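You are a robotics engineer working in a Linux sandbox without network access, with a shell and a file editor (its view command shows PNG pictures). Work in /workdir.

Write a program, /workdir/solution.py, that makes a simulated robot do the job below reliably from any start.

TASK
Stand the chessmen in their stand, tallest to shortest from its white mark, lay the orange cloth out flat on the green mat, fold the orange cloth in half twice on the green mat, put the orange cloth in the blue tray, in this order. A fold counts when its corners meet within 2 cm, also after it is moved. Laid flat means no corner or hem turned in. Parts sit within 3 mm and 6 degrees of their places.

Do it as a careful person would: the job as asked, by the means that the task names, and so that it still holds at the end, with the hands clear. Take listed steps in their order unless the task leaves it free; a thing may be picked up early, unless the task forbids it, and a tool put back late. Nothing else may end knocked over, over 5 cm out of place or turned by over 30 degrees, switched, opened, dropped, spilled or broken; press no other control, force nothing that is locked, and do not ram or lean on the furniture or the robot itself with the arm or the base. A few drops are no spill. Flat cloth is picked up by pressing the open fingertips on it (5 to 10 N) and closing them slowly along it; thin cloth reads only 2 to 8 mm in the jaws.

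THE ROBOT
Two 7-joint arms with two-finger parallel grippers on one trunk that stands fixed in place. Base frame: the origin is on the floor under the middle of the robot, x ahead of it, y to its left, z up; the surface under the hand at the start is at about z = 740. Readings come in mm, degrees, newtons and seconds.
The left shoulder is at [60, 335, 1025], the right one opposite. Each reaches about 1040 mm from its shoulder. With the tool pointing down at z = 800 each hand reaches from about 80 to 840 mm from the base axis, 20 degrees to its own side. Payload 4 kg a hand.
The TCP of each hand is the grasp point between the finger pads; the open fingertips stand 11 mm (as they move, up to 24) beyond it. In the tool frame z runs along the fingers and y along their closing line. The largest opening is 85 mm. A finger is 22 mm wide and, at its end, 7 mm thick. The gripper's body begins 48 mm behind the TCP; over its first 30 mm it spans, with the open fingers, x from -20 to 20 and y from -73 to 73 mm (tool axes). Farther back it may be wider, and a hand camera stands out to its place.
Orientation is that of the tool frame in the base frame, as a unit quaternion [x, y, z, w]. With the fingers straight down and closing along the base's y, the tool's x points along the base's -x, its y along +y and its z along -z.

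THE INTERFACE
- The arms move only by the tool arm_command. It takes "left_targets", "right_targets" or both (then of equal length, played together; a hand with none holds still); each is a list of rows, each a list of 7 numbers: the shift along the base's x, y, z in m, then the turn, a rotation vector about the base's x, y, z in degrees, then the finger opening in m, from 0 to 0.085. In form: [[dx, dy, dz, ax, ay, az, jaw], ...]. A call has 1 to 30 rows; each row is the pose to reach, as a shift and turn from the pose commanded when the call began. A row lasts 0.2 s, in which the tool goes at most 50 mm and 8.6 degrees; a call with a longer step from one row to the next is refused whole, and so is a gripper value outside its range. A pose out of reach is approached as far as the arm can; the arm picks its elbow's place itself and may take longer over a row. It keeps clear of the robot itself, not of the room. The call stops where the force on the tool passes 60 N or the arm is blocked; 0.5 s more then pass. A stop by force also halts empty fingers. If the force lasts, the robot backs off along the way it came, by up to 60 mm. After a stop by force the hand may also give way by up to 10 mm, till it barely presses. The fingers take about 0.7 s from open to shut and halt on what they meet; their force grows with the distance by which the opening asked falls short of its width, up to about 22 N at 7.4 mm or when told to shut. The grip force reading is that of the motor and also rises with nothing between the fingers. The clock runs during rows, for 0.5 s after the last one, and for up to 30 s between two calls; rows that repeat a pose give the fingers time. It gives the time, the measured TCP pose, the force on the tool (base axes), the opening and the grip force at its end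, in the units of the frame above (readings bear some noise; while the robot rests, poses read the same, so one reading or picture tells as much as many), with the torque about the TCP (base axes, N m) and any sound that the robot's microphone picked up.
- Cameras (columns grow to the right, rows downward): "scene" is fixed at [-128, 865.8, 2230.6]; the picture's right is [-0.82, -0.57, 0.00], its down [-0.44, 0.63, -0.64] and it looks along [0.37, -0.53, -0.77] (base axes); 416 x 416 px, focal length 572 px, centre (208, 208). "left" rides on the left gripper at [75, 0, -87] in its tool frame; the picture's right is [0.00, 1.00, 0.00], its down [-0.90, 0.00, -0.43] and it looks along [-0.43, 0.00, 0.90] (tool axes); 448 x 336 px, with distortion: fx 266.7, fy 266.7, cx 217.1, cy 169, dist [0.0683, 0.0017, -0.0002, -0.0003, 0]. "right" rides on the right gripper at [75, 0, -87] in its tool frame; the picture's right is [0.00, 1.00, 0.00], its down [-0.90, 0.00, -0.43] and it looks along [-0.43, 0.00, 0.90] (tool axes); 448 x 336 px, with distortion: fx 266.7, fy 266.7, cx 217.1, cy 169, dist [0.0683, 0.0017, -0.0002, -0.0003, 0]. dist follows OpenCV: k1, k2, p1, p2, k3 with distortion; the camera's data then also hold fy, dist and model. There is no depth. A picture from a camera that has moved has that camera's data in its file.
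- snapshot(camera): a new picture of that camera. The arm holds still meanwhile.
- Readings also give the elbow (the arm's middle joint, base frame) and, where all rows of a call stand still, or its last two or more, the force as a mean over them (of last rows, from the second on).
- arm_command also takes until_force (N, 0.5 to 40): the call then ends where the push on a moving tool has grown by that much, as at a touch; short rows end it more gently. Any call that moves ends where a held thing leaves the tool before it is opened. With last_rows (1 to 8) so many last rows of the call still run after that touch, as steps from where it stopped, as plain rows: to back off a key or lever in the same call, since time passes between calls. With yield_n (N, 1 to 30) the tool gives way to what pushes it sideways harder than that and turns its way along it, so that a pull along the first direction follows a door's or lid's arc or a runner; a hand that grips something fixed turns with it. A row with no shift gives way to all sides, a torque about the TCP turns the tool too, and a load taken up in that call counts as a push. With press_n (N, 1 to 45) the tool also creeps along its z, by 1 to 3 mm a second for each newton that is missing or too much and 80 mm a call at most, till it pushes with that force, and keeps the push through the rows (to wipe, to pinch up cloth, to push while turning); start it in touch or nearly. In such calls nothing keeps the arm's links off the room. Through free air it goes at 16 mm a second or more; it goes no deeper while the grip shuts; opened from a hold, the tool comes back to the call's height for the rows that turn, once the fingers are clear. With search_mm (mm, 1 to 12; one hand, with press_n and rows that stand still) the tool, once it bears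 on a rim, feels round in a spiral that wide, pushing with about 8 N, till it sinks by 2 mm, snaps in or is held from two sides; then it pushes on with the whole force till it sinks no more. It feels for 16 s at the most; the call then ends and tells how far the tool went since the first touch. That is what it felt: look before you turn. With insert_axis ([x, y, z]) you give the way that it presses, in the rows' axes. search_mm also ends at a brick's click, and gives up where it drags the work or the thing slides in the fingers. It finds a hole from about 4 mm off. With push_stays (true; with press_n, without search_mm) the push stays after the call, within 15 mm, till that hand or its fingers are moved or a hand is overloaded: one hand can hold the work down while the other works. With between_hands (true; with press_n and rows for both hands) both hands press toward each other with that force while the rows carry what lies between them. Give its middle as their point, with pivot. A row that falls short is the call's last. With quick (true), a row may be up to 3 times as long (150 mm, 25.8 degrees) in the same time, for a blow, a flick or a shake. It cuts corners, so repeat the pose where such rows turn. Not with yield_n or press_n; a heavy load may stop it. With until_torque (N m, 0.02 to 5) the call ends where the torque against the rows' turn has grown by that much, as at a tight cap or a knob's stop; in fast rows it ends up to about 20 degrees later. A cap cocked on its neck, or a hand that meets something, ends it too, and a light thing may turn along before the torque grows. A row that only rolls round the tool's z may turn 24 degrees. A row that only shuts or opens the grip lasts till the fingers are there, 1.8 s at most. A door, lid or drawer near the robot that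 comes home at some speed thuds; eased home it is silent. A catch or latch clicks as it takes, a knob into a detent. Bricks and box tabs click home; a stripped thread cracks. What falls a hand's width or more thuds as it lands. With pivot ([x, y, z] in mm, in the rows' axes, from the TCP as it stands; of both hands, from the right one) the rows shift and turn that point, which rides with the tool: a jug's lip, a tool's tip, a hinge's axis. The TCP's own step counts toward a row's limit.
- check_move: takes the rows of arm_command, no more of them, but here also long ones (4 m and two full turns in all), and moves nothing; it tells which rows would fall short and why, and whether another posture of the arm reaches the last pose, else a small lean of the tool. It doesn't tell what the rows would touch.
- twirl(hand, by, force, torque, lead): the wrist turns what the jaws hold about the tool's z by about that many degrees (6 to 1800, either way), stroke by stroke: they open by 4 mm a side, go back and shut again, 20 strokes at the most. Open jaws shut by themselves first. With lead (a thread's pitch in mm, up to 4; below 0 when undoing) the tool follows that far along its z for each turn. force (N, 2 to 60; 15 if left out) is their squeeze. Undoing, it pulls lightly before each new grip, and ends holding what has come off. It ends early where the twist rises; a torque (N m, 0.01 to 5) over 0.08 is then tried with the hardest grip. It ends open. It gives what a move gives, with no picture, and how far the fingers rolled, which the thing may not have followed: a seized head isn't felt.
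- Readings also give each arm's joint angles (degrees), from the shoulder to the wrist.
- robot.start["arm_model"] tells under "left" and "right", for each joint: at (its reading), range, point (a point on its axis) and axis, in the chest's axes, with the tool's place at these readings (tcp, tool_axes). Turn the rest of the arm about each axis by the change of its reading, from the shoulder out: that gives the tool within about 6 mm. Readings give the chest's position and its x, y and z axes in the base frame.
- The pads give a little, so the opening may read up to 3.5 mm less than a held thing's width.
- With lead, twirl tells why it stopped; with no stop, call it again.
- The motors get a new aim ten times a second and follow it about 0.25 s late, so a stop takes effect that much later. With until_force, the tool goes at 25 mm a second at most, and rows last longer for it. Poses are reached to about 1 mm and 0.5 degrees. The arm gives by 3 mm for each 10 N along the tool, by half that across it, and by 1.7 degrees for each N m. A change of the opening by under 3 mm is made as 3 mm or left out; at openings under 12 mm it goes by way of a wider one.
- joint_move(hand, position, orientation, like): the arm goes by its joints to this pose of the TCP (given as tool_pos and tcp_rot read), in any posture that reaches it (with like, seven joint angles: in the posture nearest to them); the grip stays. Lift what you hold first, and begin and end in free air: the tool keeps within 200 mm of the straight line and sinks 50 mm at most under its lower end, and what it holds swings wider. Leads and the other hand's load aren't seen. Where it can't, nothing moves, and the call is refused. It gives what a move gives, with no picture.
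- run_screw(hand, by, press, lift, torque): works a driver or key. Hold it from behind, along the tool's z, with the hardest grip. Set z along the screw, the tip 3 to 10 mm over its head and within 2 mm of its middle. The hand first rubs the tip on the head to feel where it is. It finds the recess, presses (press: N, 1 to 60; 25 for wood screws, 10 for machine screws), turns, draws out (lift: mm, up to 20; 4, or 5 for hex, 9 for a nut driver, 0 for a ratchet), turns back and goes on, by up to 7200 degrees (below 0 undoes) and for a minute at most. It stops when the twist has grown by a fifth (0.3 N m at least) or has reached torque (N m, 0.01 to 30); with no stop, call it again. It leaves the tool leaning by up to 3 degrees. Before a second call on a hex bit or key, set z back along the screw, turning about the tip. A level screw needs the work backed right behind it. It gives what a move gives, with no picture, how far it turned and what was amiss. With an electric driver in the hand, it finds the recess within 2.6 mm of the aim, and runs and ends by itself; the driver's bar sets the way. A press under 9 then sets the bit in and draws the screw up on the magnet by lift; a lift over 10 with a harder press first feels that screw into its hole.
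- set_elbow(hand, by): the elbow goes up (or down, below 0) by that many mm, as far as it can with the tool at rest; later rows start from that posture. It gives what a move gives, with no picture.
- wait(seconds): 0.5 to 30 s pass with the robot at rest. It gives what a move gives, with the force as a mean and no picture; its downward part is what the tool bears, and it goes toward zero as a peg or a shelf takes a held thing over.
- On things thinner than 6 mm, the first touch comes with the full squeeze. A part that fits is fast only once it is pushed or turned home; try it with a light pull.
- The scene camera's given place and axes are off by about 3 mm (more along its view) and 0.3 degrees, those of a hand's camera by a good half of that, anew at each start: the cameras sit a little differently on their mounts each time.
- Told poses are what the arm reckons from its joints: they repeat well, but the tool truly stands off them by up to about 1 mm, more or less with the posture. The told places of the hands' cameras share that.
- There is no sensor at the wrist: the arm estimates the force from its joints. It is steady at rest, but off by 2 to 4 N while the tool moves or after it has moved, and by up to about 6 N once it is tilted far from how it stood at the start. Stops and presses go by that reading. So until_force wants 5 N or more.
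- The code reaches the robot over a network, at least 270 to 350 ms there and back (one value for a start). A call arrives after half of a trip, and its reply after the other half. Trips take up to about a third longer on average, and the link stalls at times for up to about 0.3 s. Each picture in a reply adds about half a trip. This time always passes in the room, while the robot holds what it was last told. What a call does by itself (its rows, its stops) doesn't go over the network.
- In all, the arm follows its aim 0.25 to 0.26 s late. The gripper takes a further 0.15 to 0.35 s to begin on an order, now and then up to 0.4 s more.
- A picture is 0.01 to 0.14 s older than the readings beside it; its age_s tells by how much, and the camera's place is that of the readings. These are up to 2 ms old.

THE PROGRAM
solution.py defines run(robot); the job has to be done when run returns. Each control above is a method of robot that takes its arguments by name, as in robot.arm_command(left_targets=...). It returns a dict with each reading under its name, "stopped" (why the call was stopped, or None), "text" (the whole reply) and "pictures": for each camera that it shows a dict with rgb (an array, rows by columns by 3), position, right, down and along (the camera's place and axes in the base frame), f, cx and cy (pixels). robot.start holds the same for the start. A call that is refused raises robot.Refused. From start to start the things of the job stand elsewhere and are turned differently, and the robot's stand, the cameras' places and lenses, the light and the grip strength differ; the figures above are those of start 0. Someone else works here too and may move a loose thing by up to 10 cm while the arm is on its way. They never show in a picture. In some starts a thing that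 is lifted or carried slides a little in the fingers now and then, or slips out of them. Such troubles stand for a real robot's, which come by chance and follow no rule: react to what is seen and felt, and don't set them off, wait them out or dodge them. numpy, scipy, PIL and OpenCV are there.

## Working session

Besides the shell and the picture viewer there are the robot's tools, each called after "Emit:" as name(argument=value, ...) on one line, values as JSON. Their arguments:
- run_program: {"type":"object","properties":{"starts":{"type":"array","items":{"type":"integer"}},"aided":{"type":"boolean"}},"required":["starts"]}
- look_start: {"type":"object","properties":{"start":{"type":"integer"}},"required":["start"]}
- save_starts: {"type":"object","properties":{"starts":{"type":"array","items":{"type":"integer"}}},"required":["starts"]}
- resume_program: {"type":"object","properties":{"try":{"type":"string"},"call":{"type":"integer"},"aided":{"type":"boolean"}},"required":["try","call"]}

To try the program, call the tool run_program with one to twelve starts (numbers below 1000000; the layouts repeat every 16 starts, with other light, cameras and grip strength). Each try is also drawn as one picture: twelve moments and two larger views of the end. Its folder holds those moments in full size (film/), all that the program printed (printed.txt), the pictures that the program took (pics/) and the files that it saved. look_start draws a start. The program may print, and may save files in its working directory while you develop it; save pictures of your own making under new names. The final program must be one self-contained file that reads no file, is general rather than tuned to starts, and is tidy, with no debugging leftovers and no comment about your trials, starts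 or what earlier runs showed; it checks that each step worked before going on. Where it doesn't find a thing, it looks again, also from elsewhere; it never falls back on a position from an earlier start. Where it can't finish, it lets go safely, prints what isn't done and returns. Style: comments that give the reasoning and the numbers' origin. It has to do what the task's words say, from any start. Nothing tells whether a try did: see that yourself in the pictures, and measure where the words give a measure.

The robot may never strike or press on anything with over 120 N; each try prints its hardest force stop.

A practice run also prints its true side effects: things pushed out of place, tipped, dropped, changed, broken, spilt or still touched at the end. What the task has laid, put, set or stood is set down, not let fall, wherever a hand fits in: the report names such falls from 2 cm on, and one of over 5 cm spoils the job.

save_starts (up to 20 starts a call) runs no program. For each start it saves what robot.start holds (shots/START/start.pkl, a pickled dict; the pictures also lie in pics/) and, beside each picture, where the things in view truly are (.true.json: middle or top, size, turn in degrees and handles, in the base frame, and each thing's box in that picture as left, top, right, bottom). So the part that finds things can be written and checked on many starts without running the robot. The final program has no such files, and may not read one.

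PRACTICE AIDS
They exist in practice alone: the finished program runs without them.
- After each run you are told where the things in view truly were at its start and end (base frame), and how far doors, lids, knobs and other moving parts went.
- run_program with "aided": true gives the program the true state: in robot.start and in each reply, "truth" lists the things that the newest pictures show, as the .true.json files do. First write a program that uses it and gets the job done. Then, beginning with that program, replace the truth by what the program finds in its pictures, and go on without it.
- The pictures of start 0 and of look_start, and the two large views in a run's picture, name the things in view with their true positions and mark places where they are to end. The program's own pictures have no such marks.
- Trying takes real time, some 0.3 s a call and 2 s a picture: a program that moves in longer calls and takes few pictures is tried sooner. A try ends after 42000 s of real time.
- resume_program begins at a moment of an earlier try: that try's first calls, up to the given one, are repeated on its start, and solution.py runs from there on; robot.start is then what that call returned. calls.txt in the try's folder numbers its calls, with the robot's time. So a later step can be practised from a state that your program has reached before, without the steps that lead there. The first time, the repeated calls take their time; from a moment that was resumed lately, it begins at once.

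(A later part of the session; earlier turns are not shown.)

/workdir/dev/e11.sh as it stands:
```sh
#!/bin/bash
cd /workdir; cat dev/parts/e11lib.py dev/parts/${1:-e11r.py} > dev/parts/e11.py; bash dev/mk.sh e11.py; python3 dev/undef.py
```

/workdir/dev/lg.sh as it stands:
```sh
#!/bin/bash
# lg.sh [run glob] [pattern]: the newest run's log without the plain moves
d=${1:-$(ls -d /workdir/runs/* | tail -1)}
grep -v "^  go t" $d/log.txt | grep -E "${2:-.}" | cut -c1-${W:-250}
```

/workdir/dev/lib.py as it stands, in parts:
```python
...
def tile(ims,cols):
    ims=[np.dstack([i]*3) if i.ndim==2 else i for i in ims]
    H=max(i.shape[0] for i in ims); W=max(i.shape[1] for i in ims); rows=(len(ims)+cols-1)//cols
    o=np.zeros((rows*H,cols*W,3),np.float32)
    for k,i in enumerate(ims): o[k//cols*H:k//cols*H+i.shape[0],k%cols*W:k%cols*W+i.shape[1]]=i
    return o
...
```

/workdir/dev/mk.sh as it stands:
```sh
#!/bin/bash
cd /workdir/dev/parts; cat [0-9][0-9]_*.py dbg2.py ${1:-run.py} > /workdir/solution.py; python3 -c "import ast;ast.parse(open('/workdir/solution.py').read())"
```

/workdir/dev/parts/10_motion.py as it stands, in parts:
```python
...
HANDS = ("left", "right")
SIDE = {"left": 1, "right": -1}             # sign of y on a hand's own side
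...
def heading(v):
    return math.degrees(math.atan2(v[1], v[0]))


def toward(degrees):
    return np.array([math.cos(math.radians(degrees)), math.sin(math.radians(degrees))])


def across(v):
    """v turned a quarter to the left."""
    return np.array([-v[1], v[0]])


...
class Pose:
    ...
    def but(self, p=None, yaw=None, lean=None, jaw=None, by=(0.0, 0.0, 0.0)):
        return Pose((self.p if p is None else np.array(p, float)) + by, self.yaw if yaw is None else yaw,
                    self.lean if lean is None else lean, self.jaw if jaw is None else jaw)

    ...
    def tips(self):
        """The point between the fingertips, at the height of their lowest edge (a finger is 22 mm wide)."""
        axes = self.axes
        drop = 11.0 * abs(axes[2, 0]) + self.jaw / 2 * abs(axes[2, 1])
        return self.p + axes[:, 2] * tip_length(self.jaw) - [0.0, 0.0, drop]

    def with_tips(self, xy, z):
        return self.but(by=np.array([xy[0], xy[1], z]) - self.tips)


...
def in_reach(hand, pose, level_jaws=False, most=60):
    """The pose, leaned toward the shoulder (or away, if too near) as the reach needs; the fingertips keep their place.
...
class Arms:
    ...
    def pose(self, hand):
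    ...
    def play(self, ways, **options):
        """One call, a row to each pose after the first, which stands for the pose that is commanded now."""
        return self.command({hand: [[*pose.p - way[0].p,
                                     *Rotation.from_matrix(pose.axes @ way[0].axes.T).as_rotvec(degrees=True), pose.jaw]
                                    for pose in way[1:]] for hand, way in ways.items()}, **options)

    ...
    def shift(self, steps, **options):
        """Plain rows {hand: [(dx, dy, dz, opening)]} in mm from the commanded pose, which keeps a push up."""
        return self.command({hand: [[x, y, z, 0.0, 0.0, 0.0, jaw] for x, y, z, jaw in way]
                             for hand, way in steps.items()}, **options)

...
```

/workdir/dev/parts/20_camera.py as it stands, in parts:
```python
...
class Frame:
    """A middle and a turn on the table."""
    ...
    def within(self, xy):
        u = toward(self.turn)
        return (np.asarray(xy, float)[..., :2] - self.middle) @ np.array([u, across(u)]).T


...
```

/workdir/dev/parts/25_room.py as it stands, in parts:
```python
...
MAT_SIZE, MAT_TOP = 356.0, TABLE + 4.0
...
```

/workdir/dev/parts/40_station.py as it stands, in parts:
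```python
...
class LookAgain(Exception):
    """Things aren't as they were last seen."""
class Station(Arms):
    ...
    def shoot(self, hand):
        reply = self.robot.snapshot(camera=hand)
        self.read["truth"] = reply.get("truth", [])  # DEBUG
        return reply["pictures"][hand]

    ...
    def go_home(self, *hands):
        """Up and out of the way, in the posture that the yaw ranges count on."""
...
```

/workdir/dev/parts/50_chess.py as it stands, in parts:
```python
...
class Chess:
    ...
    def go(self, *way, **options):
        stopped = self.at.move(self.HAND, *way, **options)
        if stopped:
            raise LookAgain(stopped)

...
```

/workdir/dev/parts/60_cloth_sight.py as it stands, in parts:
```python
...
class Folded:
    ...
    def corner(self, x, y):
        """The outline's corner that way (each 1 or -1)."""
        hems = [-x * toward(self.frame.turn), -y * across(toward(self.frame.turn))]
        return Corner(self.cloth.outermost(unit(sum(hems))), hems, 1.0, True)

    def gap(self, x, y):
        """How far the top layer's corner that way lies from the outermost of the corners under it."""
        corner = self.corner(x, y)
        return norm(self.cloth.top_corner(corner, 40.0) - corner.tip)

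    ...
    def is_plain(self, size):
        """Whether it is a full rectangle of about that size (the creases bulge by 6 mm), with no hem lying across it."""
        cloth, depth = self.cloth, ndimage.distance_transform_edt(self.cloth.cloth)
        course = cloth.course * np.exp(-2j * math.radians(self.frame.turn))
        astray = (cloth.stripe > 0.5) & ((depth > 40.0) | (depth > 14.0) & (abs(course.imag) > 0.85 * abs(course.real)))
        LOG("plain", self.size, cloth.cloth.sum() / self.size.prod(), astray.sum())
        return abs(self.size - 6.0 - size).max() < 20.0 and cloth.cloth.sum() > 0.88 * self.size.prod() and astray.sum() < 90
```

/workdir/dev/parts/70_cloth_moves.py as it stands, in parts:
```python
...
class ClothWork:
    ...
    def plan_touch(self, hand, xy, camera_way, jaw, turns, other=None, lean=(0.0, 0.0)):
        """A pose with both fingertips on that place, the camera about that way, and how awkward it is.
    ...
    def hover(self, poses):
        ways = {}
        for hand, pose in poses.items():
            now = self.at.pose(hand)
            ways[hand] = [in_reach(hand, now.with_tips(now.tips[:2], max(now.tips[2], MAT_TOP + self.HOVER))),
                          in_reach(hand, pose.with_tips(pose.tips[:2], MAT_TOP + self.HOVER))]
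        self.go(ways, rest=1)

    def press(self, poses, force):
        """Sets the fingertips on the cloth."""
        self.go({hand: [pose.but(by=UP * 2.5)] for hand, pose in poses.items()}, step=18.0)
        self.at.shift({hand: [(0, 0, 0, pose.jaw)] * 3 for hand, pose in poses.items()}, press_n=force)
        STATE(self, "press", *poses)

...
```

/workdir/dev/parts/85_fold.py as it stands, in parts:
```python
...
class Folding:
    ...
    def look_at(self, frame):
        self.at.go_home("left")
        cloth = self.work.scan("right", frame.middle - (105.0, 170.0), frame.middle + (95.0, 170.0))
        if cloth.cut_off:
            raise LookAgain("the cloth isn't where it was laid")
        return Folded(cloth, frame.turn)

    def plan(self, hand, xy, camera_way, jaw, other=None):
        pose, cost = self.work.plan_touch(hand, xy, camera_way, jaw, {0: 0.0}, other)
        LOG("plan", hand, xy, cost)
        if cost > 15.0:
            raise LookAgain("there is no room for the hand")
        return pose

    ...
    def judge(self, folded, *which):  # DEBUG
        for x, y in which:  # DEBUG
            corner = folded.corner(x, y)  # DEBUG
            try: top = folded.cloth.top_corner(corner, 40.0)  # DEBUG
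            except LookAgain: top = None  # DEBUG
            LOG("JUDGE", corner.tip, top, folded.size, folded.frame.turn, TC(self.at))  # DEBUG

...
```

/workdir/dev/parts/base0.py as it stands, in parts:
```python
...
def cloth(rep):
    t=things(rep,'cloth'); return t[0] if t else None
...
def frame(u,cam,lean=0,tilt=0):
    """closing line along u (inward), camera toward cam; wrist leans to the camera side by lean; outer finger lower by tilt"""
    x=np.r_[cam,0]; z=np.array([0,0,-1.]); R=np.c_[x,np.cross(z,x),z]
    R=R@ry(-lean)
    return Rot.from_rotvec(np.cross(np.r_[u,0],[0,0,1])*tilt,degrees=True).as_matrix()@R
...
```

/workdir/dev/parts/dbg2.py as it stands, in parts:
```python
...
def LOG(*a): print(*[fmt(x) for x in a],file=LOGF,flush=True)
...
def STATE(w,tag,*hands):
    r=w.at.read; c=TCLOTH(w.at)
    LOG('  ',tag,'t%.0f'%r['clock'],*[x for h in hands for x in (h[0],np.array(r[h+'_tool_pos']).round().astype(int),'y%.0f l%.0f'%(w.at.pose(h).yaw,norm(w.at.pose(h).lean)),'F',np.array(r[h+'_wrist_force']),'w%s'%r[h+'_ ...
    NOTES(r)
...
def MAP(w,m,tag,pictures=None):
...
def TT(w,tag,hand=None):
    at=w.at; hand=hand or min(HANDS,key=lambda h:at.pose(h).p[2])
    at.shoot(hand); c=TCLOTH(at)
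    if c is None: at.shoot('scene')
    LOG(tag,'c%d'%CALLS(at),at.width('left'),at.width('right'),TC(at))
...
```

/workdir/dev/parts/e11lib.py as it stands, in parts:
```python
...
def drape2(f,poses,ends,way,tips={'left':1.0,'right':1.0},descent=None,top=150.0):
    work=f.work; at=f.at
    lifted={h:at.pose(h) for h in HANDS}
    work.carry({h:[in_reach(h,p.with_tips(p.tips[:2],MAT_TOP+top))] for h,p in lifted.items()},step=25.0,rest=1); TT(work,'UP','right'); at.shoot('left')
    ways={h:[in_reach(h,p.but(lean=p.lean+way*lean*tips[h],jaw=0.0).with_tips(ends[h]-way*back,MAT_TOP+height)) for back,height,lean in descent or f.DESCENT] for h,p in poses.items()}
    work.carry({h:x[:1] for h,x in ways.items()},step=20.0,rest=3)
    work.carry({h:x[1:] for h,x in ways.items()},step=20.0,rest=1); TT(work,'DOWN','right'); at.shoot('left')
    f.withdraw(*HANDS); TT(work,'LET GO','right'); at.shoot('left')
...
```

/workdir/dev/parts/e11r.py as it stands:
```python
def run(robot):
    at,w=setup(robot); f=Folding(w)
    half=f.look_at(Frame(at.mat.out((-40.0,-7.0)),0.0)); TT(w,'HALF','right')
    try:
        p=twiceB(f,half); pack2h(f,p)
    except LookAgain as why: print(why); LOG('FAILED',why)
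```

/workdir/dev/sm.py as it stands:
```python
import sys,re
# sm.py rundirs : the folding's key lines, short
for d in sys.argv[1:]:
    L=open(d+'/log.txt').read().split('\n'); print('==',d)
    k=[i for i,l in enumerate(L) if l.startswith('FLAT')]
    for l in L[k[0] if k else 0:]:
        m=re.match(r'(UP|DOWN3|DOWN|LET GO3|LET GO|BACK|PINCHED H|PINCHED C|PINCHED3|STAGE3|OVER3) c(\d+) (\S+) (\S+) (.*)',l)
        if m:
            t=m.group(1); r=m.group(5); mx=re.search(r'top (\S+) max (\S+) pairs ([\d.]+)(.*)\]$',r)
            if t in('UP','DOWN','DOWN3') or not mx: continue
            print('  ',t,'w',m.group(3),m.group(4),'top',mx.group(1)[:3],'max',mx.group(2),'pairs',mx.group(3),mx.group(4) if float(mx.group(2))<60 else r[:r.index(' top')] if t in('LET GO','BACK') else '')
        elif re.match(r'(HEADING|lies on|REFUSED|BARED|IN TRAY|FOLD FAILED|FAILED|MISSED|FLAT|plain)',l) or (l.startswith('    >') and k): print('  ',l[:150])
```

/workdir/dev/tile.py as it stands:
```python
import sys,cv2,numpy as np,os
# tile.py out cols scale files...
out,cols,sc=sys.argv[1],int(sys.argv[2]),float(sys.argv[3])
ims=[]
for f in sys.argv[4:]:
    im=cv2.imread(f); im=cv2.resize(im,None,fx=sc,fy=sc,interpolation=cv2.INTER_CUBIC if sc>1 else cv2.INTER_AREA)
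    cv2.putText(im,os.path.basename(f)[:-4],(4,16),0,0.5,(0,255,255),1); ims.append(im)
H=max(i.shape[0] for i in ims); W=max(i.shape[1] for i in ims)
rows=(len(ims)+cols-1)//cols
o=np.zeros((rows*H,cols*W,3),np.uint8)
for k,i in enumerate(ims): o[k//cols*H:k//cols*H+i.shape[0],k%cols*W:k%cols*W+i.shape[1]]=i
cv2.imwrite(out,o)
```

Emit:
resume_program(try="063_start58", call=276, aided=true)

```text
start 58: the program ran to its end; ended at 725 s after 73 calls; force stops 0; side effects: none; picture: runs/093_start58/film.png
truly, at the start (base frame, mm): walnut display stand middle [637.0, 287.0, 750.0], turned -81.0 degrees; brass king middle [475.0, 137.0, 780.0], turned -68.0 degrees; brass queen middle [476.0, 380.0, 775.0], turned 122.0 degrees; brass bishop middle [550.0, 230.0, 770.0], turned -24.0 degrees; brass rook middle [550.0, 143.0, 765.0], turned 138.0 degrees; brass pawn middle [481.0, 196.0, 761.0], turned 138.0 degrees; brass pawn middle [460.0, 331.0, 761.0], turned -12.0 degrees; orange cloth middle [835.0, -335.0, 758.0], its own corners [[755.0, -291.0, 749.0], [752.0, -386.0, 751.0], [935.0, -331.0, 741.0], [875.0, -206.0, 741.0]], 35% lying open; green mat top [612.0, -80.0, 744.0], turned 90.0 degrees; blue tray top [556.0, -390.0, 744.0], turned 85.0 degrees; blue tray middle [556.0, -390.0, 752.0], turned -95.0 degrees
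truly, at the end (base frame, mm): walnut display stand middle [637.0, 288.0, 750.0], turned -82.0 degrees; brass king middle [622.0, 392.0, 792.0], turned -52.0 degrees; brass queen middle [628.0, 350.0, 787.0], turned 142.0 degrees; brass bishop middle [634.0, 309.0, 782.0], turned -4.0 degrees; brass rook middle [640.0, 267.0, 777.0], turned 157.0 degrees; brass pawn middle [646.0, 226.0, 773.0], turned 155.0 degrees; brass pawn middle [652.0, 184.0, 773.0], turned 4.0 degrees; orange cloth middle [566.0, -404.0, 758.0], its own corners [[612.0, -405.0, 745.0], [570.0, -420.0, 746.0], [474.0, -453.0, 750.0], [462.0, -409.0, 767.0]], 29% lying open; green mat top [612.0, -80.0, 744.0], turned 90.0 degrees; blue tray top [556.0, -390.0, 744.0], turned 85.0 degrees; blue tray middle [556.0, -390.0, 752.0], turned -95.0 degrees
```

```bash
cd /workdir && dev/lg.sh "" "^[A-Za-z]|shut|lifted|>" | cut -c1-220; ls runs/093_start58/pics runs/093_start58/*.jpg
```

```text
setup [612.00 -80.00] [556. -390.] -5.00 901
MAP 1 scan t571 open 0.50 [[[497 60] 0.99 F e0] [[498 -239] 0.99 F e3]] | [[[501 -237 747] [497 60 745] [497 61 747] [498 -235 756]] 758.00 0.53]
HALF c571 30.00 85.20 [[[501 -237 747] [497 60 745] [497 61 747] [498 -235 756]] top 758.00 max 298.03 pairs 3.61]
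plan left [513.9 -81.2] 0.00
None
  shut t599 l [531 -83 769] y90 l5 F [-2.2 0.3 9.6] w4.0
  lifted t601 l [532 -83 770] y90 l5 F [-2.9 -0.8 3.5] w3.1
PINCHED H c601 3.10 85.20 [[[493 -223 746] [491 33 745] [489 41 747] [491 -221 753]] top 767.00 max 264.03 pairs 8.25]
plan right [640.8 -88. ] 0.00
  lifted t622 r [640 -88 794] y-180 l0 F [-1.7 -0.3 0.9] w1.6
PINCHED C c622 2.90 1.60 [[[510 -224 747] [498 35 745] [499 45 746] [512 -222 755]] top 785.00 max 269.22 pairs 10.05]
UP c624 2.90 1.60 [[[537 -117 745] [506 -62 790] [488 -67 807] [485 -124 798]] top 913.00 max 70.01 pairs 52.47]
DOWN c633 2.90 1.60 [[[545 43 745] [529 43 749] [503 26 750] [509 -43 745]] top 788.00 max 93.23 pairs 69.26]
LET GO c637 21.60 21.60 [[[545 45 745] [529 44 747] [508 30 745] [508 -42 745]] top 783.00 max 94.54 pairs 72.00]
MAP 2 scan t657 open 0.29 [[[506 31] 0.99 F e2]] | [[[545 45 745] [529 44 747] [508 30 745] [508 -42 745]] 783.00 0.29]
JUDGE [508.4 28.5] [507.1 29.6] [167.4 191.9] -1.83 [[[545 45 745] [529 44 747] [508 30 745] [508 -42 745]] top 783.00 max 94.54 pairs 72.00]
plain [167.4 191.9] 0.79 14
tray [554.5 -389.5] -5.20
left [541.8 -129.3] 1.00 [-10. 0.3] -1.83
right [615.6 -118.4] 1.00 [10. -0.3] -181.83
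None
  shut t682 l [540 -106 770] y-2 l11 F [-0.5 -8.1 9.1] w13.7 r [622 -91 771] y-182 l11 F [1.7 -4.9 9.9] w4.3
  lifted t684 l [541 -82 788] y-2 l11 F [-0.6 -0.4 -1.8] w13.7 r [620 -71 794] y-182 l12 F [-1.7 -0.6 1.2] w1.9
PINCHED3 c684 13.70 1.90 [[[546 62 745] [529 59 745] [510 41 745] [505 -29 745]] top 787.00 max 99.81 pairs 70.18]
 > left hand out of reach, approached as far as the arm can: row 5 (row 5: the arm would meet the other arm; short by 19.0 mm and 0.0 degrees)
UP c688 13.70 1.90 [[[574 -14 745] [554 -18 746] [527 -52 745] [511 -104 780]] top 899.00 max 109.86 pairs 54.41]
DOWN c700 13.20 1.90 [[[612 -405 745] [570 -420 745] [475 -453 750] [461 -410 766]] top 787.00 max 151.08 pairs 45.22]
LET GO c704 22.30 22.10 [[[612 -405 745] [570 -420 746] [474 -453 750] [462 -409 767]] top 789.00 max 150.05 pairs 45.61]
MAP 3 scan t725 open 0.29 [[[474 -456] 0.69 F e3] [[476 -415] 0.42  e15] [[530 -448] 0.25  e49] [[536 -443] 0.24  e42]] | [[[612 -405 745] [570 -420 746] [474 -453 750] [462 -409 767]] 789.00 0.29]
JUDGE [473.6 -450.7] None [202.2 158.3] -8.25 [[[612 -405 745] [570 -420 746] [474 -453 750] [462 -409 767]] top 789.00 max 150.05 pairs 45.61]
IN TRAY [-94.1 -86.5] [105.9 78.8] -3.05
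plain [202.2 158.3] 0.79 56
runs/093_start58/map_001_scan.jpg
runs/093_start58/map_002_scan.jpg
runs/093_start58/map_003_scan.jpg

runs/093_start58/pics:
324_right.json
324_right.png
325_scene.json
325_scene.png
327_right.json
327_right.png
328_right.json
328_right.png
330_right.json
330_right.png
332_right.json
332_right.png
333_right.json
333_right.png
343_left.json
343_left.png
350_right.json
350_right.png
352_right.json
352_right.png
353_left.json
353_left.png
357_right.json
357_right.png
358_left.json
358_left.png
360_right.json
360_right.png
361_left.json
361_left.png
366_right.json
366_right.png
368_right.json
368_right.png
370_right.json
370_right.png
380_right.json
380_right.png
381_left.json
381_left.png
383_right.json
383_right.png
384_left.json
384_left.png
388_right.json
388_right.png
389_left.json
389_left.png
392_right.json
392_right.png
393_left.json
393_left.png
399_right.json
399_right.png
401_right.json
401_right.png
```

```bash
cd /workdir && d=runs/093_start58/pics; python3 dev/tile.py dev/v.png 4 0.8 $d/343_left.png $d/350_right.png $d/352_right.png $d/353_left.png $d/357_right.png $d/358_left.png $d/360_right.png $d/361_left.png $d/366_right.png $d/368_right.png $d/380_right.png $d/381_left.png
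```

```text
(no output)
```

View /workdir/dev/v.png

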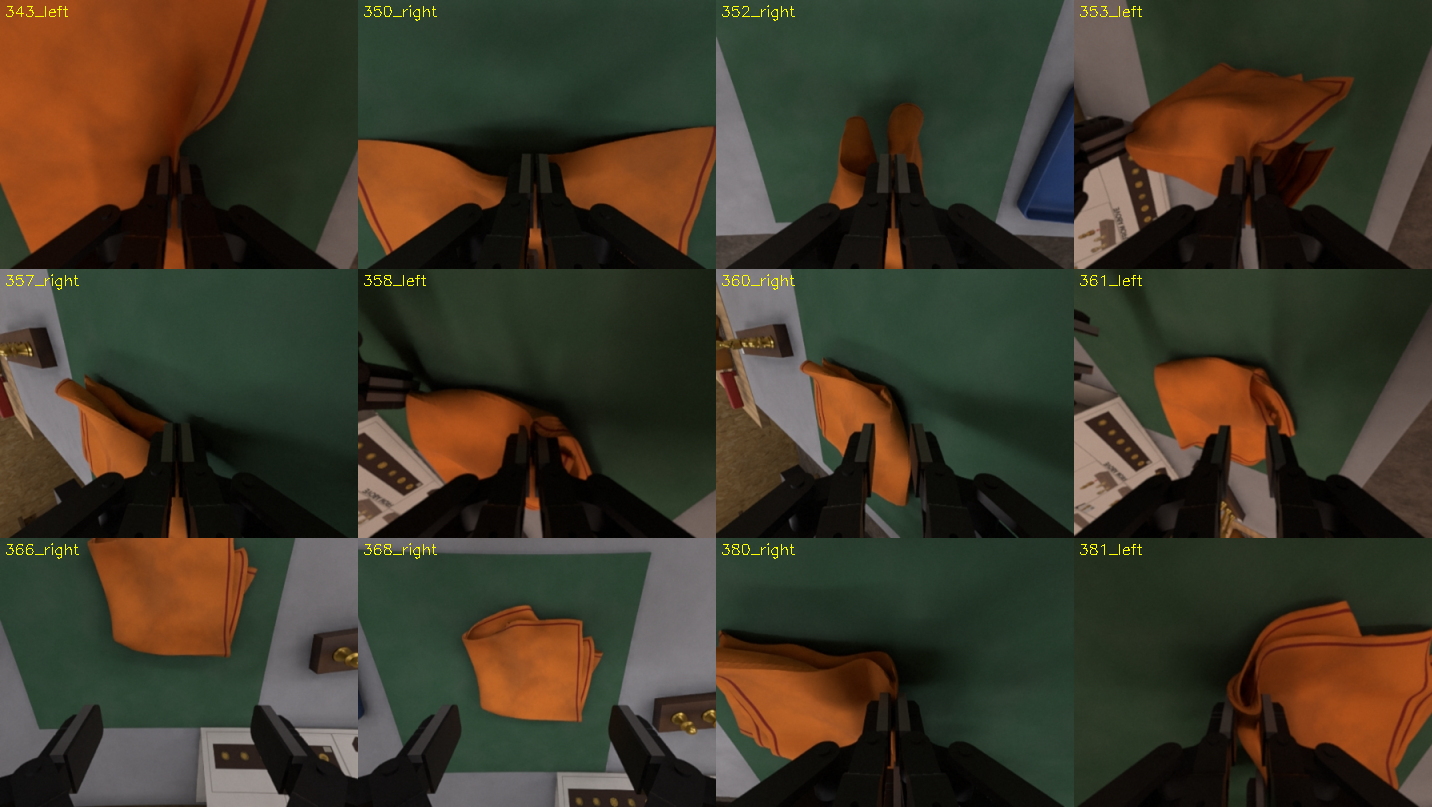

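```bash
cd /workdir && python3 dev/sm.py runs/08[1-7]_* runs/092_* 2>/dev/null | grep -E "^==|LET GO |BARED|PINCHED H|BACK" | awk '/^==/{h=$0;next}{if(h){print h;h=""};print}' | cut -c1-170
```

```text
== runs/081_start58
   BACK w 30.00 49.60 top 765 max 295.03 pairs 14.32 [[[501 -236 748] [497 59 745] [500 50 747] [504 -222 757]]
   PINCHED H w 1.90 49.60 top 781 max 253.03 pairs 13.60 
   LET GO w 19.90 20.40 top 770 max 11.40 pairs 8.94  [[0 5 2] [-9 7 4] [-1 3 8] [0 0 0]]
== runs/082_start58
   BACK w 30.00 49.90 top 767 max 295.03 pairs 15.30 [[[501 -236 748] [497 59 745] [500 50 747] [504 -221 757]]
   PINCHED H w 1.90 49.90 top 783 max 254.02 pairs 13.93 
   LET GO w 19.90 19.90 top 764 max 14.14 pairs 7.28  [[-2 7 1] [2 14 2] [5 13 4] [0 0 0]]
== runs/083_start58
   BACK w 30.00 50.90 top 766 max 295.02 pairs 15.30 [[[501 -236 748] [498 59 745] [500 49 747] [504 -221 757]]
   PINCHED H w 1.90 50.90 top 782 max 253.05 pairs 13.60 
   LET GO w 19.90 20.40 top 780 max 20.52 pairs 10.00  [[-7 8 1] [-15 14 1] [-6 8 7] [0 0 0]]
== runs/084_start58
   BACK w 30.00 1.90 top 791 max 269.82 pairs 15.30 [[[528 -226 748] [507 43 745] [510 28 747] [531 -215 758]]
   PINCHED H w 0.00 1.90 top 791 max 269.82 pairs 15.30 
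== runs/085_start58
   LET GO w 22.30 22.30 top 757 max 296.01 pairs 1.41 [[[505 -234 746] [507 62 745] [506 61 746] [505 -233 757]]
   BACK w 22.30 49.90 top 766 max 296.00 pairs 16.28 [[[505 -234 748] [506 62 745] [508 51 747] [508 -218 757]]
   BARED [-3.61 -3.85] [15.24 14.76]
   PINCHED H w 1.90 49.90 top 781 max 253.00 pairs 13.00 
   LET GO w 22.10 22.10 top 761 max 10.00 pairs 6.08  [[-1 6 1] [0 10 3] [2 9 5] [0 0 0]]
== runs/086_start64
   LET GO w 22.00 21.70 top 751 max 297.01 pairs 3.00 [[[399 -230 745] [401 64 745] [401 63 747] [399 -233 747]]
   BACK w 22.00 50.50 top 763 max 287.00 pairs 8.06 [[[402 -225 745] [401 62 745] [402 54 747] [402 -220 747]]
   BARED [4.09 0.93] [15.07 31.91]
   PINCHED H w 2.70 50.50 top 779 max 252.07 pairs 6.32 
   LET GO w 21.70 22.40 top 761 max 9.00 pairs 5.00  [[1 5 1] [0 9 2] [0 5 4] [0 0 0]]
== runs/086_start65
   LET GO w 22.40 22.40 top 756 max 294.01 pairs 2.24 [[[453 10 745] [452 -284 745] [451 -284 750] [454 8 756]]
   BACK w 22.40 50.50 top 769 max 288.00 pairs 12.65 [[[453 8 745] [452 -280 745] [454 -268 749] [457 -4 756]]
   BARED [0.00 0.00] [3.00 16.00]
   BACK w 44.60 50.50 top 771 max 288.00 pairs 18.68 [[[453 8 745] [452 -280 745] [455 -262 749] [458 -10 755]]
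   BARED [0.00 -0.26] [3.00 21.30]
   BACK w 44.60 50.80 top 771 max 288.00 pairs 25.50 [[[453 8 745] [452 -280 745] [457 -255 749] [460 -15 755]]
   BARED [0.00 -0.78] [3.00 30.00]
   BACK w 44.60 49.50 top 772 max 288.00 pairs 28.44 [[[453 8 745] [452 -280 745] [457 -252 749] [461 -18 755]]
   BARED [0.00 0.00] [3.00 36.00]
== runs/086_start66
   LET GO w 22.40 22.00 top 751 max 297.00 pairs 3.16 [[[403 -133 746] [403 161 749] [404 164 745] [404 -131 745]]
   BACK w 22.40 50.40 top 765 max 289.00 pairs 13.60 [[[405 -117 747] [408 149 750] [404 162 745] [405 -127 745]]
   BARED [5.06 4.93] [33.73 21.92]
   PINCHED H w 2.40 50.40 top 781 max 250.03 pairs 11.18 
   LET GO w 22.00 22.00 top 763 max 16.28 pairs 7.62  [[0 0 0] [6 9 10] [3 16 1] [3 6 0]]
== runs/086_start67
   LET GO w 22.40 22.00 top 751 max 295.00 pairs 0.00 [[[354 209 751] [354 209 745] [354 -86 745] [354 -86 747]]
   BACK w 22.40 50.00 top 764 max 292.00 pairs 14.32 [[[359 198 757] [354 208 745] [354 -84 745] [357 -70 747]]
   BARED [-0.16 -4.83] [27.20 16.14]
   PINCHED H w 2.10 50.00 top 777 max 248.00 pairs 13.00 
   LET GO w 22.00 22.00 top 768 max 19.70 pairs 8.00  [[-13 7 15] [-18 8 4] [0 8 1] [0 0 0]]
== runs/086_start68
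   LET GO w 22.30 22.30 top 758 max 300.01 pairs 7.28 [[[404 -189 745] [405 -183 747] [401 111 754] [399 104 745]]
   BACK w 22.30 50.40 top 763 max 292.03 pairs 16.76 [[[404 -188 745] [409 -172 748] [402 100 754] [400 104 745]]
   BARED [-4.18 -5.52] [13.84 15.15]
   PINCHED H w 2.10 50.40 top 779 max 253.02 pairs 14.76 
   LET GO w 22.10 22.30 top 771 max 19.65 pairs 10.82  [[-6 9 2] [0 0 0] [-11 3 17] [-19 5 0]]
== runs/086_start70
   LET GO w 22.40 22.40 top 756 max 297.02 pairs 4.12 [[[504 110 747] [504 108 745] [501 -187 745] [500 -183 749]]
   BACK w 22.40 50.00 top 765 max 294.02 pairs 19.24 [[[507 98 749] [504 108 746] [501 -186 745] [504 -167 750]]
   BARED [-4.81 -5.09] [15.21 14.82]
   PINCHED H w 2.10 50.00 top 782 max 252.00 pairs 16.16 
   LET GO w 22.00 22.40 top 768 max 13.04 pairs 7.28  [[1 3 12] [-12 4 4] [-5 6 2] [0 0 0]]
== runs/086_start73
   LET GO w 22.50 22.50 top 754 max 299.00 pairs 6.00 [[[402 210 745] [402 204 747] [402 -89 747] [402 -86 745]]
   BACK w 22.50 50.00 top 769 max 289.00 pairs 14.32 [[[402 207 745] [405 193 747] [404 -74 747] [403 -82 745]]
   BARED [3.00 2.44] [27.00 18.00]
   PINCHED H w 2.10 50.00 top 769 max 252.03 pairs 13.93 
   LET GO w 21.60 22.50 top 772 max 19.21 pairs 16.40  [[-1 18 2] [12 15 4] [0 0 0] [10 13 1]]
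== runs/086_start74
   LET GO w 22.30 22.30 top 751 max 299.00 pairs 8.06 [[[503 -236 745] [507 56 745] [503 63 746] [501 -231 746]]
   BACK w 22.30 50.40 top 762 max 278.00 pairs 5.10 [[[508 -226 745] [509 49 745] [508 52 746] [509 -221 747]]
   BARED [12.26 10.76] [16.29 30.78]
   BACK w 44.40 50.40 top 768 max 275.00 pairs 8.94 [[[508 -226 745] [509 49 745] [508 49 747] [512 -218 747]]
   BARED [2.32 4.73] [11.26 36.70]
   BACK w 44.40 50.40 top 769 max 274.00 pairs 12.65 [[[509 -226 745] [510 48 745] [509 48 747] [513 -214 747]]
   BARED [0.26 2.15] [13.24 32.78]
   PINCHED H w 1.70 50.40 top 782 max 242.02 pairs 9.85 
   LET GO w 21.60 22.10 top 771 max 14.42 pairs 8.25  [[-8 12 3] [-8 2 4] [-1 8 4] [0 0 0]]
== runs/086_start79
   LET GO w 22.00 22.00 top 753 max 300.00 pairs 3.16 [[[453 15 749] [453 12 745] [452 -285 745] [451 -282 746]]
   BACK w 22.00 50.00 top 763 max 285.02 pairs 7.07 [[[455 2 750] [453 7 745] [456 -278 745] [457 -271 747]]
   BARED [8.12 5.90] [17.11 34.90]
   PINCHED H w 0.00 50.00 top 764 max 282.04 pairs 31.02 
   BARED [1.25 -0.12] [7.10 25.88]
   BACK w 44.10 50.40 top 763 max 282.06 pairs 29.41 [[[454 -3 749] [451 4 745] [457 -278 745] [448 -250 745]]
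   BARED [0.12 -0.38] [12.11 37.88]
   PINCHED H w 2.10 50.40 top 780 max 248.10 pairs 20.10 
   LET GO w 22.00 22.00 top 764 max 16.12 pairs 14.32  [[-13 8 6] [-14 8 2] [-13 6 1] [0 0 0]]
== runs/087_start58
   BACK w 30.00 50.40 top 767 max 295.03 pairs 15.30 [[[501 -236 748] [497 59 745] [500 50 747] [504 -221 757]]
   BARED [-1.06 -1.92] [17.93 18.91]
   PINCHED H w 1.90 50.40 top 782 max 253.02 pairs 13.93 
   LET GO w 22.10 22.10 top 763 max 14.32 pairs 6.08  [[-1 6 1] [3 14 1] [4 12 4] [0 0 0]]
== runs/092_start83
   LET GO w 22.40 21.60 top 752 max 301.06 pairs 6.32 [[[351 214 747] [351 209 745] [357 -87 745] [355 -81 746]]
   BACK w 22.40 50.50 top 764 max 296.04 pairs 19.24 [[[354 200 751] [351 209 745] [356 -87 745] [359 -68 747]]
   BARED [-5.81 -5.35] [19.52 16.66]
   PINCHED H w 1.90 50.50 top 781 max 253.02 pairs 18.68 
   LET GO w 21.90 21.60 top 764 max 17.00 pairs 8.94  [[8 15 10] [5 11 2] [-4 8 3] [0 0 0]]
   LET GO w 22.40 22.40 top 754 max 302.01 pairs 9.49 [[[354 216 748] [351 207 748] [357 -86 745] [354 -79 746]]
== runs/092_start90
   LET GO w 22.40 21.60 top 751 max 296.01 pairs 10.00 [[[501 -230 745] [503 66 745] [503 56 747] [502 -230 747]]
   BACK w 22.40 50.10 top 764 max 292.00 pairs 17.12 [[[502 -227 745] [503 65 745] [505 48 747] [508 -218 747]]
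   BARED [0.19 -2.17] [10.99 21.38]
   PINCHED H w 0.00 50.40 top 764 max 259.12 pairs 12.65 
   BARED [0.19 -1.18] [11.00 22.00]
   PINCHED H w 1.60 50.40 top 778 max 220.51 pairs 9.85 
   LET GO w 22.40 22.00 top 774 max 58.31 pairs 12.73  [[22 34 2] [0 0 0] [1 -7 0] [31 43 1]]
   LET GO w 22.40 22.40 top 754 max 297.00 pairs 4.47 [[[501 -234 745] [503 59 745] [502 63 749] [499 -230 746]]
   BACK w 22.40 49.70 top 763 max 291.01 pairs 14.56 [[[501 -233 745] [503 58 745] [503 52 747] [505 -219 747]]
   BARED [1.08 -0.08] [15.00 0.00]
   BACK w 44.50 49.70 top 766 max 291.01 pairs 21.59 [[[501 -233 745] [503 58 745] [504 46 747] [506 -212 747]]
   BARED [0.09 -1.08] [19.00 0.00]
   BACK w 44.50 50.10 top 768 max 291.01 pairs 26.93 [[[501 -233 745] [503 58 745] [505 41 748] [508 -207 747]]
   BARED [0.15 -0.01] [29.74 0.00]
   BACK w 44.50 50.10 top 768 max 291.01 pairs 31.78 [[[501 -233 745] [503 58 745] [505 38 747] [508 -202 747]]
   BARED [1.09 -1.08] [32.01 27.98]
   PINCHED H w 2.00 50.10 top 784 max 251.01 pairs 27.86 
   LET GO w 22.00 21.60 top 791 max 35.23 pairs 20.22  [[0 0 0] [-3 1 1] [29 1 7] [26 -19 0]]
   LET GO w 22.40 22.40 top 752 max 298.00 pairs 7.00 [[[502 64 745] [502 57 748] [501 -234 747] [502 -231 745]]
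   BACK w 22.40 50.10 top 764 max 291.00 pairs 17.03 [[[503 62 745] [504 45 749] [505 -221 748] [502 -229 745]]
   BARED [1.00 5.00] [15.00 13.00]
   PINCHED H w 0.00 50.10 top 777 max 256.03 pairs 15.30 
   BARED [-3.00 -5.00] [9.00 17.00]
   PINCHED H w 2.90 50.10 top 784 max 232.11 pairs 14.87 
   LET GO w 22.40 22.40 top 765 max 41.23 pairs 26.08  [[0 0 0] [7 -1 8] [-6 -24 0] [16 -38 1]]
== runs/092_start93
   LET GO w 22.00 22.40 top 753 max 296.00 pairs 3.61 [[[352 61 746] [354 -233 747] [351 -235 745] [349 59 745]]
   BACK w 22.00 50.40 top 764 max 294.01 pairs 17.09 [[[355 47 750] [357 -219 747] [351 -235 745] [349 59 746]]
   BARED [-0.20 -0.57] [13.59 21.78]
   PINCHED H w 2.40 50.40 top 781 max 250.02 pairs 15.26 
   LET GO w 22.40 21.60 top 763 max 11.40 pairs 8.94  [[6 9 5] [0 0 0] [-4 8 1] [3 11 2]]
```

```bash
cd /workdir && sed -i 's/p=twiceB(f,half)/p=f.twice(half)/' dev/parts/e11r.py && bash dev/e11.sh
```

```text
(no output)
```

Emit:
resume_program(try="063_start58", call=276, aided=true)

```text
start 58: the program ran to its end; ended at 660 s after 47 calls; force stops 0; side effects: none; picture: runs/094_start58/film.png
truly, at the start (base frame, mm): walnut display stand middle [637.0, 287.0, 750.0], turned -81.0 degrees; brass king middle [475.0, 137.0, 780.0], turned -68.0 degrees; brass queen middle [476.0, 380.0, 775.0], turned 122.0 degrees; brass bishop middle [550.0, 230.0, 770.0], turned -24.0 degrees; brass rook middle [550.0, 143.0, 765.0], turned 138.0 degrees; brass pawn middle [481.0, 196.0, 761.0], turned 138.0 degrees; brass pawn middle [460.0, 331.0, 761.0], turned -12.0 degrees; orange cloth middle [835.0, -335.0, 758.0], its own corners [[755.0, -291.0, 749.0], [752.0, -386.0, 751.0], [935.0, -331.0, 741.0], [875.0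, -206.0, 741.0]], 35% lying open; green mat top [612.0, -80.0, 744.0], turned 90.0 degrees; blue tray top [556.0, -390.0, 744.0], turned 85.0 degrees; blue tray middle [556.0, -390.0, 752.0], turned -95.0 degrees
truly, at the end (base frame, mm): walnut display stand middle [637.0, 288.0, 750.0], turned -82.0 degrees; brass king middle [622.0, 392.0, 792.0], turned -52.0 degrees; brass queen middle [628.0, 350.0, 787.0], turned 142.0 degrees; brass bishop middle [634.0, 309.0, 782.0], turned -4.0 degrees; brass rook middle [640.0, 267.0, 777.0], turned 157.0 degrees; brass pawn middle [646.0, 226.0, 773.0], turned 155.0 degrees; brass pawn middle [652.0, 184.0, 773.0], turned 4.0 degrees; orange cloth middle [565.0, -49.0, 752.0], its own corners [[488.0, 20.0, 745.0], [502.0, 26.0, 746.0], [521.0, 35.0, 768.0], [481.0, -11.0, 745.0]], 26% lying open; green mat top [612.0, -80.0, 744.0], turned 90.0 degrees; blue tray top [556.0, -390.0, 744.0], turned 85.0 degrees; blue tray middle [556.0, -390.0, 752.0], turned -95.0 degrees
the second fold isn't neat
```

```bash
cd /workdir && dev/lg.sh "" "^[A-Za-z]|shut|lifted|>" | cut -c1-220 | grep -v -E "^(MAP|plan|None|setup)"; d=$(ls -d runs/* | tail -1); python3 dev/tile.py dev/v.png 4 0.8 $(ls $d/pics/*.png | tail -n 18 | grep -v XX | sed -n '2,3p;9,18p')
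```

```text
HALF c571 30.00 85.20 [[[501 -237 747] [497 60 745] [497 61 747] [498 -235 756]] top 758.00 max 298.03 pairs 3.61]
BACK c586 30.00 49.60 [[[501 -237 748] [497 60 745] [500 52 747] [504 -221 757]] top 767.00 max 297.03 pairs 16.28]
BARED [2.00 -1.00] [13.00 13.60]
PINCHED H c606 2.40 49.60 [[[487 -215 749] [484 34 745] [487 30 747] [492 -202 757]] top 783.00 max 249.02 pairs 13.93]
  lifted t624 r [641 -88 793] y-180 l0 F [-1. -0.1 0.3] w1.9
PINCHED C c624 2.40 1.90 [[[500 -217 748] [501 37 745] [504 32 747] [503 -203 757]] top 790.00 max 254.00 pairs 14.32]
UP c627 2.40 1.90 [[[489 -113 779] [502 -70 776] [521 -48 767] [484 -114 801]] top 924.00 max 75.66 pairs 29.07]
DOWN c635 1.90 1.60 [[[488 20 745] [502 26 746] [526 38 769] [481 -11 745]] top 797.00 max 66.53 pairs 31.78]
LET GO c639 22.30 21.60 [[[488 20 745] [502 26 746] [521 35 768] [481 -11 745]] top 785.00 max 60.96 pairs 31.78]
JUDGE [489.5 17. ] None [148.4 167.4] 7.00 [[[488 20 745] [502 26 746] [521 35 768] [481 -11 745]] top 785.00 max 60.96 pairs 31.78]
plain [148.4 167.4] 0.86 134
FAILED the second fold isn't neat
```

View /workdir/dev/v.png

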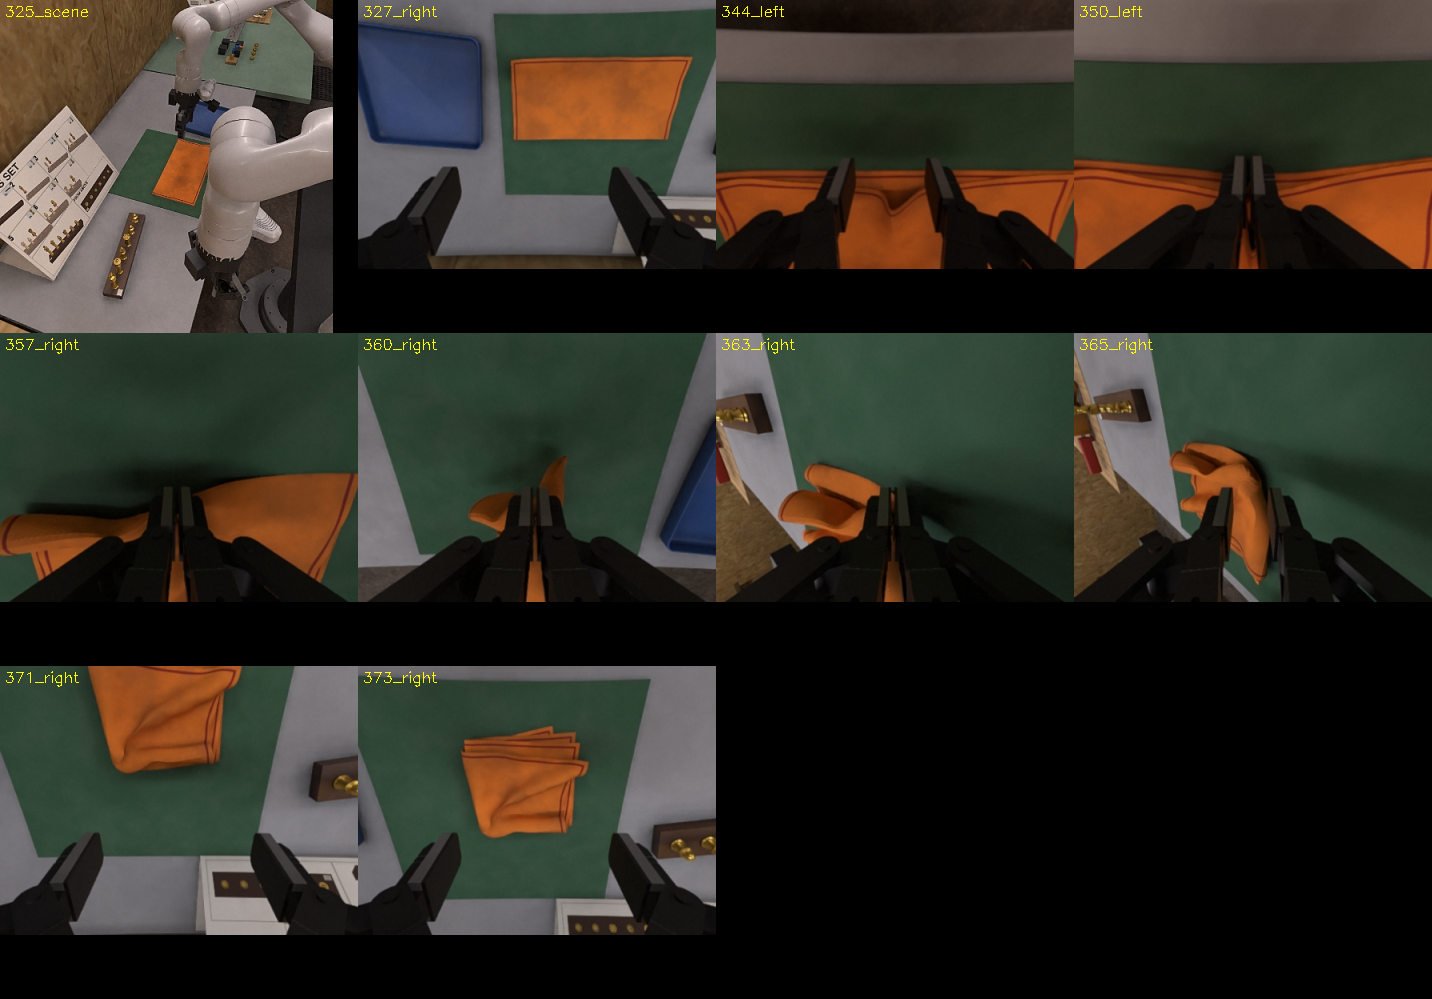

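```bash
cd /workdir && cat >> dev/parts/e11lib.py <<'EOF'
def heel(pose,way,xy,z,lean):
    """the pose leaned back against way, with the pads' rear lower edge at xy"""
    p=pose.but(lean=-way*lean)
    return p.with_tips(xy+way*11.0*math.cos(math.radians(lean)),z)
def edge_at(half,xy,way,jaw):
    rel=Frame(xy,heading(way)).within(half.cloth.points); band=abs(abs(rel[:,1])-jaw/2-3)<6
    return xy+way*(np.percentile(rel[band,0],0.3)-2.0)
def twiceW(f,half,jaw=46.0,lean0=20.0,lean1=9.0,start=16.0,end=2.0,force=3.0,shift=0.0,out=10.0):
    work,at=f.work,f.at; mat=at.mat; way=toward(half.frame.turn); side=across(way)
    hem,crease=((half.corner(x,1).tip+half.corner(x,-1).tip)/2+side*shift for x in (-1,1))
    hem=edge_at(half,hem,way,jaw); crease=edge_at(half,crease,-way,jaw); LOG('HEM',hem,crease)
    at.go_home('right')
    up=f.plan('left',hem,-way,jaw)
    p0=heel(up,way,hem-way*start,MAT_TOP,lean0)
    work.hover({'left':p0}); work.press({'left':p0},force); at.shoot('left')
    n=int((start-end)/2)
    at.shift({'left':[(*way*(start-end)*min(k/n,1),0,jaw) for k in range(1,n+3)]},press_n=force); STATE(work,'wedged','left'); TT(work,'WEDGED','left')
    at.play({'left':[heel(up,way,hem,MAT_TOP,l) for l in (*np.linspace(lean0,lean1,5),lean1,lean1)]},press_n=7.0); STATE(work,'rolled','left'); TT(work,'ROLLED','left')
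    left=heel(up,way,hem-way*end,MAT_TOP,lean1)
    right,cost=work.plan_touch('right',crease-way*6.0,way,jaw,{0:0.0},None,way*out); LOG('right',cost)
    work.hover({'right':right}); work.press({'right':right},7.0)
    at.shift({h:[(0,0,0,j) for j in (jaw,38.0,26.0,14.0,0.0,0.0,0.0)] for h in HANDS},press_n=7.0); STATE(work,'shut',*HANDS)
    at.shift({h:[(0,0,z,0.0) for z in (3.0,3.0,8.0,16.0,28.0)] for h in HANDS}); TT(work,'PINCHED','left'); at.shoot('right')
    onward=np.clip(crease[1]+60.0,*half.frame.within(crease)[1]-half.frame.within(mat.middle)[1]+(20.0,55.0))
    poses={'left':left,'right':right}
    drape2(f,poses,{h:p.tips[:2]-side*onward for h,p in poses.items()},-side)
    work.go({h:[in_reach(h,at.pose(h).but(lean=p.lean,by=(0.0,120.0*SIDE[h],120.0)))] for h,p in poses.items()})
    packet=f.look_at(Frame(half.frame.out((0.0,65.0-onward)),half.frame.turn))
    f.judge(packet,(-1,1)); packet.is_plain(f.HALF)
    if packet.gap(-1,1)>25: raise LookAgain('bad')
    return packet
EOF
sed -i 's/p=f.twice(half)/p=twiceW(f,half)/' dev/parts/e11r.py && bash dev/e11.sh
cat > dev/e11v.sh <<'EOF'
#!/bin/bash
cd /workdir; dev/lg.sh "" "^[A-Za-z]|shut|wedged|rolled|>" | cut -c1-200 | grep -v -E "^(MAP|plan|None|setup|HALF)"; d=$(ls -d runs/* | tail -1); python3 dev/tile.py dev/v.png ${C:-4} ${S:-0.7} $(ls $d/pics/*.png | grep -v scene | sed -n "${1:-7,22p}")
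EOF
```

```text
(no output)
```

Emit:
resume_program(try="063_start58", call=276, aided=true)

```text
start 58: the program ran to its end; ended at 719 s after 75 calls; force stops 0; side effects: none; picture: runs/095_start58/film.png
truly, at the start (base frame, mm): walnut display stand middle [637.0, 287.0, 750.0], turned -81.0 degrees; brass king middle [475.0, 137.0, 780.0], turned -68.0 degrees; brass queen middle [476.0, 380.0, 775.0], turned 122.0 degrees; brass bishop middle [550.0, 230.0, 770.0], turned -24.0 degrees; brass rook middle [550.0, 143.0, 765.0], turned 138.0 degrees; brass pawn middle [481.0, 196.0, 761.0], turned 138.0 degrees; brass pawn middle [460.0, 331.0, 761.0], turned -12.0 degrees; orange cloth middle [835.0, -335.0, 758.0], its own corners [[755.0, -291.0, 749.0], [752.0, -386.0, 751.0], [935.0, -331.0, 741.0], [875.0, -206.0, 741.0]], 35% lying open; green mat top [612.0, -80.0, 744.0], turned 90.0 degrees; blue tray top [556.0, -390.0, 744.0], turned 85.0 degrees; blue tray middle [556.0, -390.0, 752.0], turned -95.0 degrees
truly, at the end (base frame, mm): walnut display stand middle [637.0, 288.0, 750.0], turned -82.0 degrees; brass king middle [622.0, 392.0, 792.0], turned -52.0 degrees; brass queen middle [628.0, 350.0, 787.0], turned 142.0 degrees; brass bishop middle [634.0, 309.0, 782.0], turned -4.0 degrees; brass rook middle [640.0, 267.0, 777.0], turned 157.0 degrees; brass pawn middle [646.0, 226.0, 773.0], turned 155.0 degrees; brass pawn middle [652.0, 184.0, 773.0], turned 4.0 degrees; orange cloth middle [551.0, -389.0, 752.0], its own corners [[488.0, -469.0, 746.0], [495.0, -469.0, 745.0], [489.0, -450.0, 745.0], [483.0, -456.0, 754.0]], 26% lying open; green mat top [612.0, -80.0, 744.0], turned 90.0 degrees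; blue tray top [556.0, -390.0, 744.0], turned 85.0 degrees; blue tray middle [556.0, -390.0, 752.0], turned -95.0 degrees
```

```bash
cd /workdir && bash dev/e11v.sh '7,18p'
```

```text
HEM [493. -89.3] [646. -88.]
  wedged t589 l [495 -88 768] y0 l20 F [-3.8 -1.4 1.8] w46.4
WEDGED c589 46.40 85.20 [[[501 -237 747] [497 60 745] [499 59 747] [500 -234 756]] top 756.00 max 297.03 pairs 3.16]
  rolled t591 l [501 -89 768] y-0 l9 F [-4.2 -0.2 7.8] w46.8
ROLLED c591 46.80 85.20 [[[501 -237 747] [497 60 745] [498 58 747] [501 -234 756]] top 756.00 max 297.03 pairs 3.00]
right 1.00
  shut t609 l [503 -89 770] y0 l9 F [-0.5 0.6 6.2] w7.2 r [645 -89 770] y-180 l10 F [0.7 -3.3 6.9] w5.5
PINCHED c612 2.90 5.20 [[[500 -216 747] [498 40 745] [498 37 747] [500 -210 756]] top 792.00 max 256.01 pairs 6.00]
 > left hand out of reach, approached as far as the arm can: row 3 (row 3: the arm would meet the other arm; short by 5.0 mm and 0.0 degrees)
UP c615 2.90 5.20 [[[501 -176 747] [503 -2 745] [503 -5 747] [499 -173 747]] top 850.00 max 174.01 pairs 3.61]
DOWN c624 2.90 3.10 [[[499 29 745] [499 36 749] [498 26 749] [490 8 745]] top 777.00 max 29.41 pairs 19.70 [[0 0 0] [0 7 4] [-1 -3 4] [-9 -21 0]]]
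LET GO c629 21.60 22.10 [[[500 29 745] [500 36 749] [498 26 749] [490 8 745]] top 770.00 max 29.73 pairs 19.70 [[0 0 0] [0 7 4] [-2 -3 4] [-10 -21 0]]]
JUDGE [501.2 35.3] [498.7 24.7] [158. 161.] 0.00 [[[500 29 745] [500 36 749] [498 26 749] [490 8 745]] top 770.00 max 29.73 pairs 19.70 [[0 0 0] [0 7 4] [-2 -3 4] [-10 -21 0]]]
plain [158. 161.] 0.91 0
tray [554.5 -389.5] -5.40
left [525.6 -126.5] 1.00 [-10. 0.] -0.00
right [625.3 -119.5] 1.00 [10. 0.] -180.00
  shut t677 l [525 -100 775] y-0 l12 F [1.7 -5. 9.1] w7.2 r [631 -93 770] y-180 l11 F [-0.9 -4.5 9.4] w13.2
PINCHED3 c679 3.10 3.60 [[[502 42 745] [508 49 750] [502 35 750] [491 19 745]] top 792.00 max 34.48 pairs 19.42 [[0 0 0] [6 7 5] [0 -7 5] [-11 -23 0]]]
 > left hand out of reach, approached as far as the arm can: row 4 (row 4: the arm would meet the other arm; short by 16.0 mm and 0.0 degrees)
UP c682 3.10 3.60 [[[519 -17 745] [524 -10 746] [525 -29 749] [510 -40 745]] top 883.00 max 33.11 pairs 18.60 [[0 0 0] [5 7 1] [6 -12 4] [-9 -23 0]]]
DOWN c694 2.90 3.60 [[[488 -469 746] [495 -469 745] [489 -450 745] [483 -456 754]] top 780.00 max 19.92 pairs 8.49 [[-7 0 1] [0 0 0] [-6 19 0] [-12 13 9]]]
LET GO c699 22.10 22.30 [[[488 -469 746] [495 -469 745] [489 -450 745] [483 -456 754]] top 772.00 max 19.92 pairs 8.49 [[-7 0 1] [0 0 0] [-6 19 0] [-12 13 9]]]
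JUDGE [487.7 -466.7] [483.8 -456.5] [151.3 157.7] 3.12 [[[488 -469 746] [495 -469 745] [489 -450 745] [483 -456 754]] top 772.00 max 19.92 pairs 8.49 [[-7 0 1] [0 0 0] [-6 19 0] [-12 13 9]]]
IN TRAY [-77.4 -82.8] [82.3 79.9] 8.52
plain [151.3 157.7] 0.91 0
```

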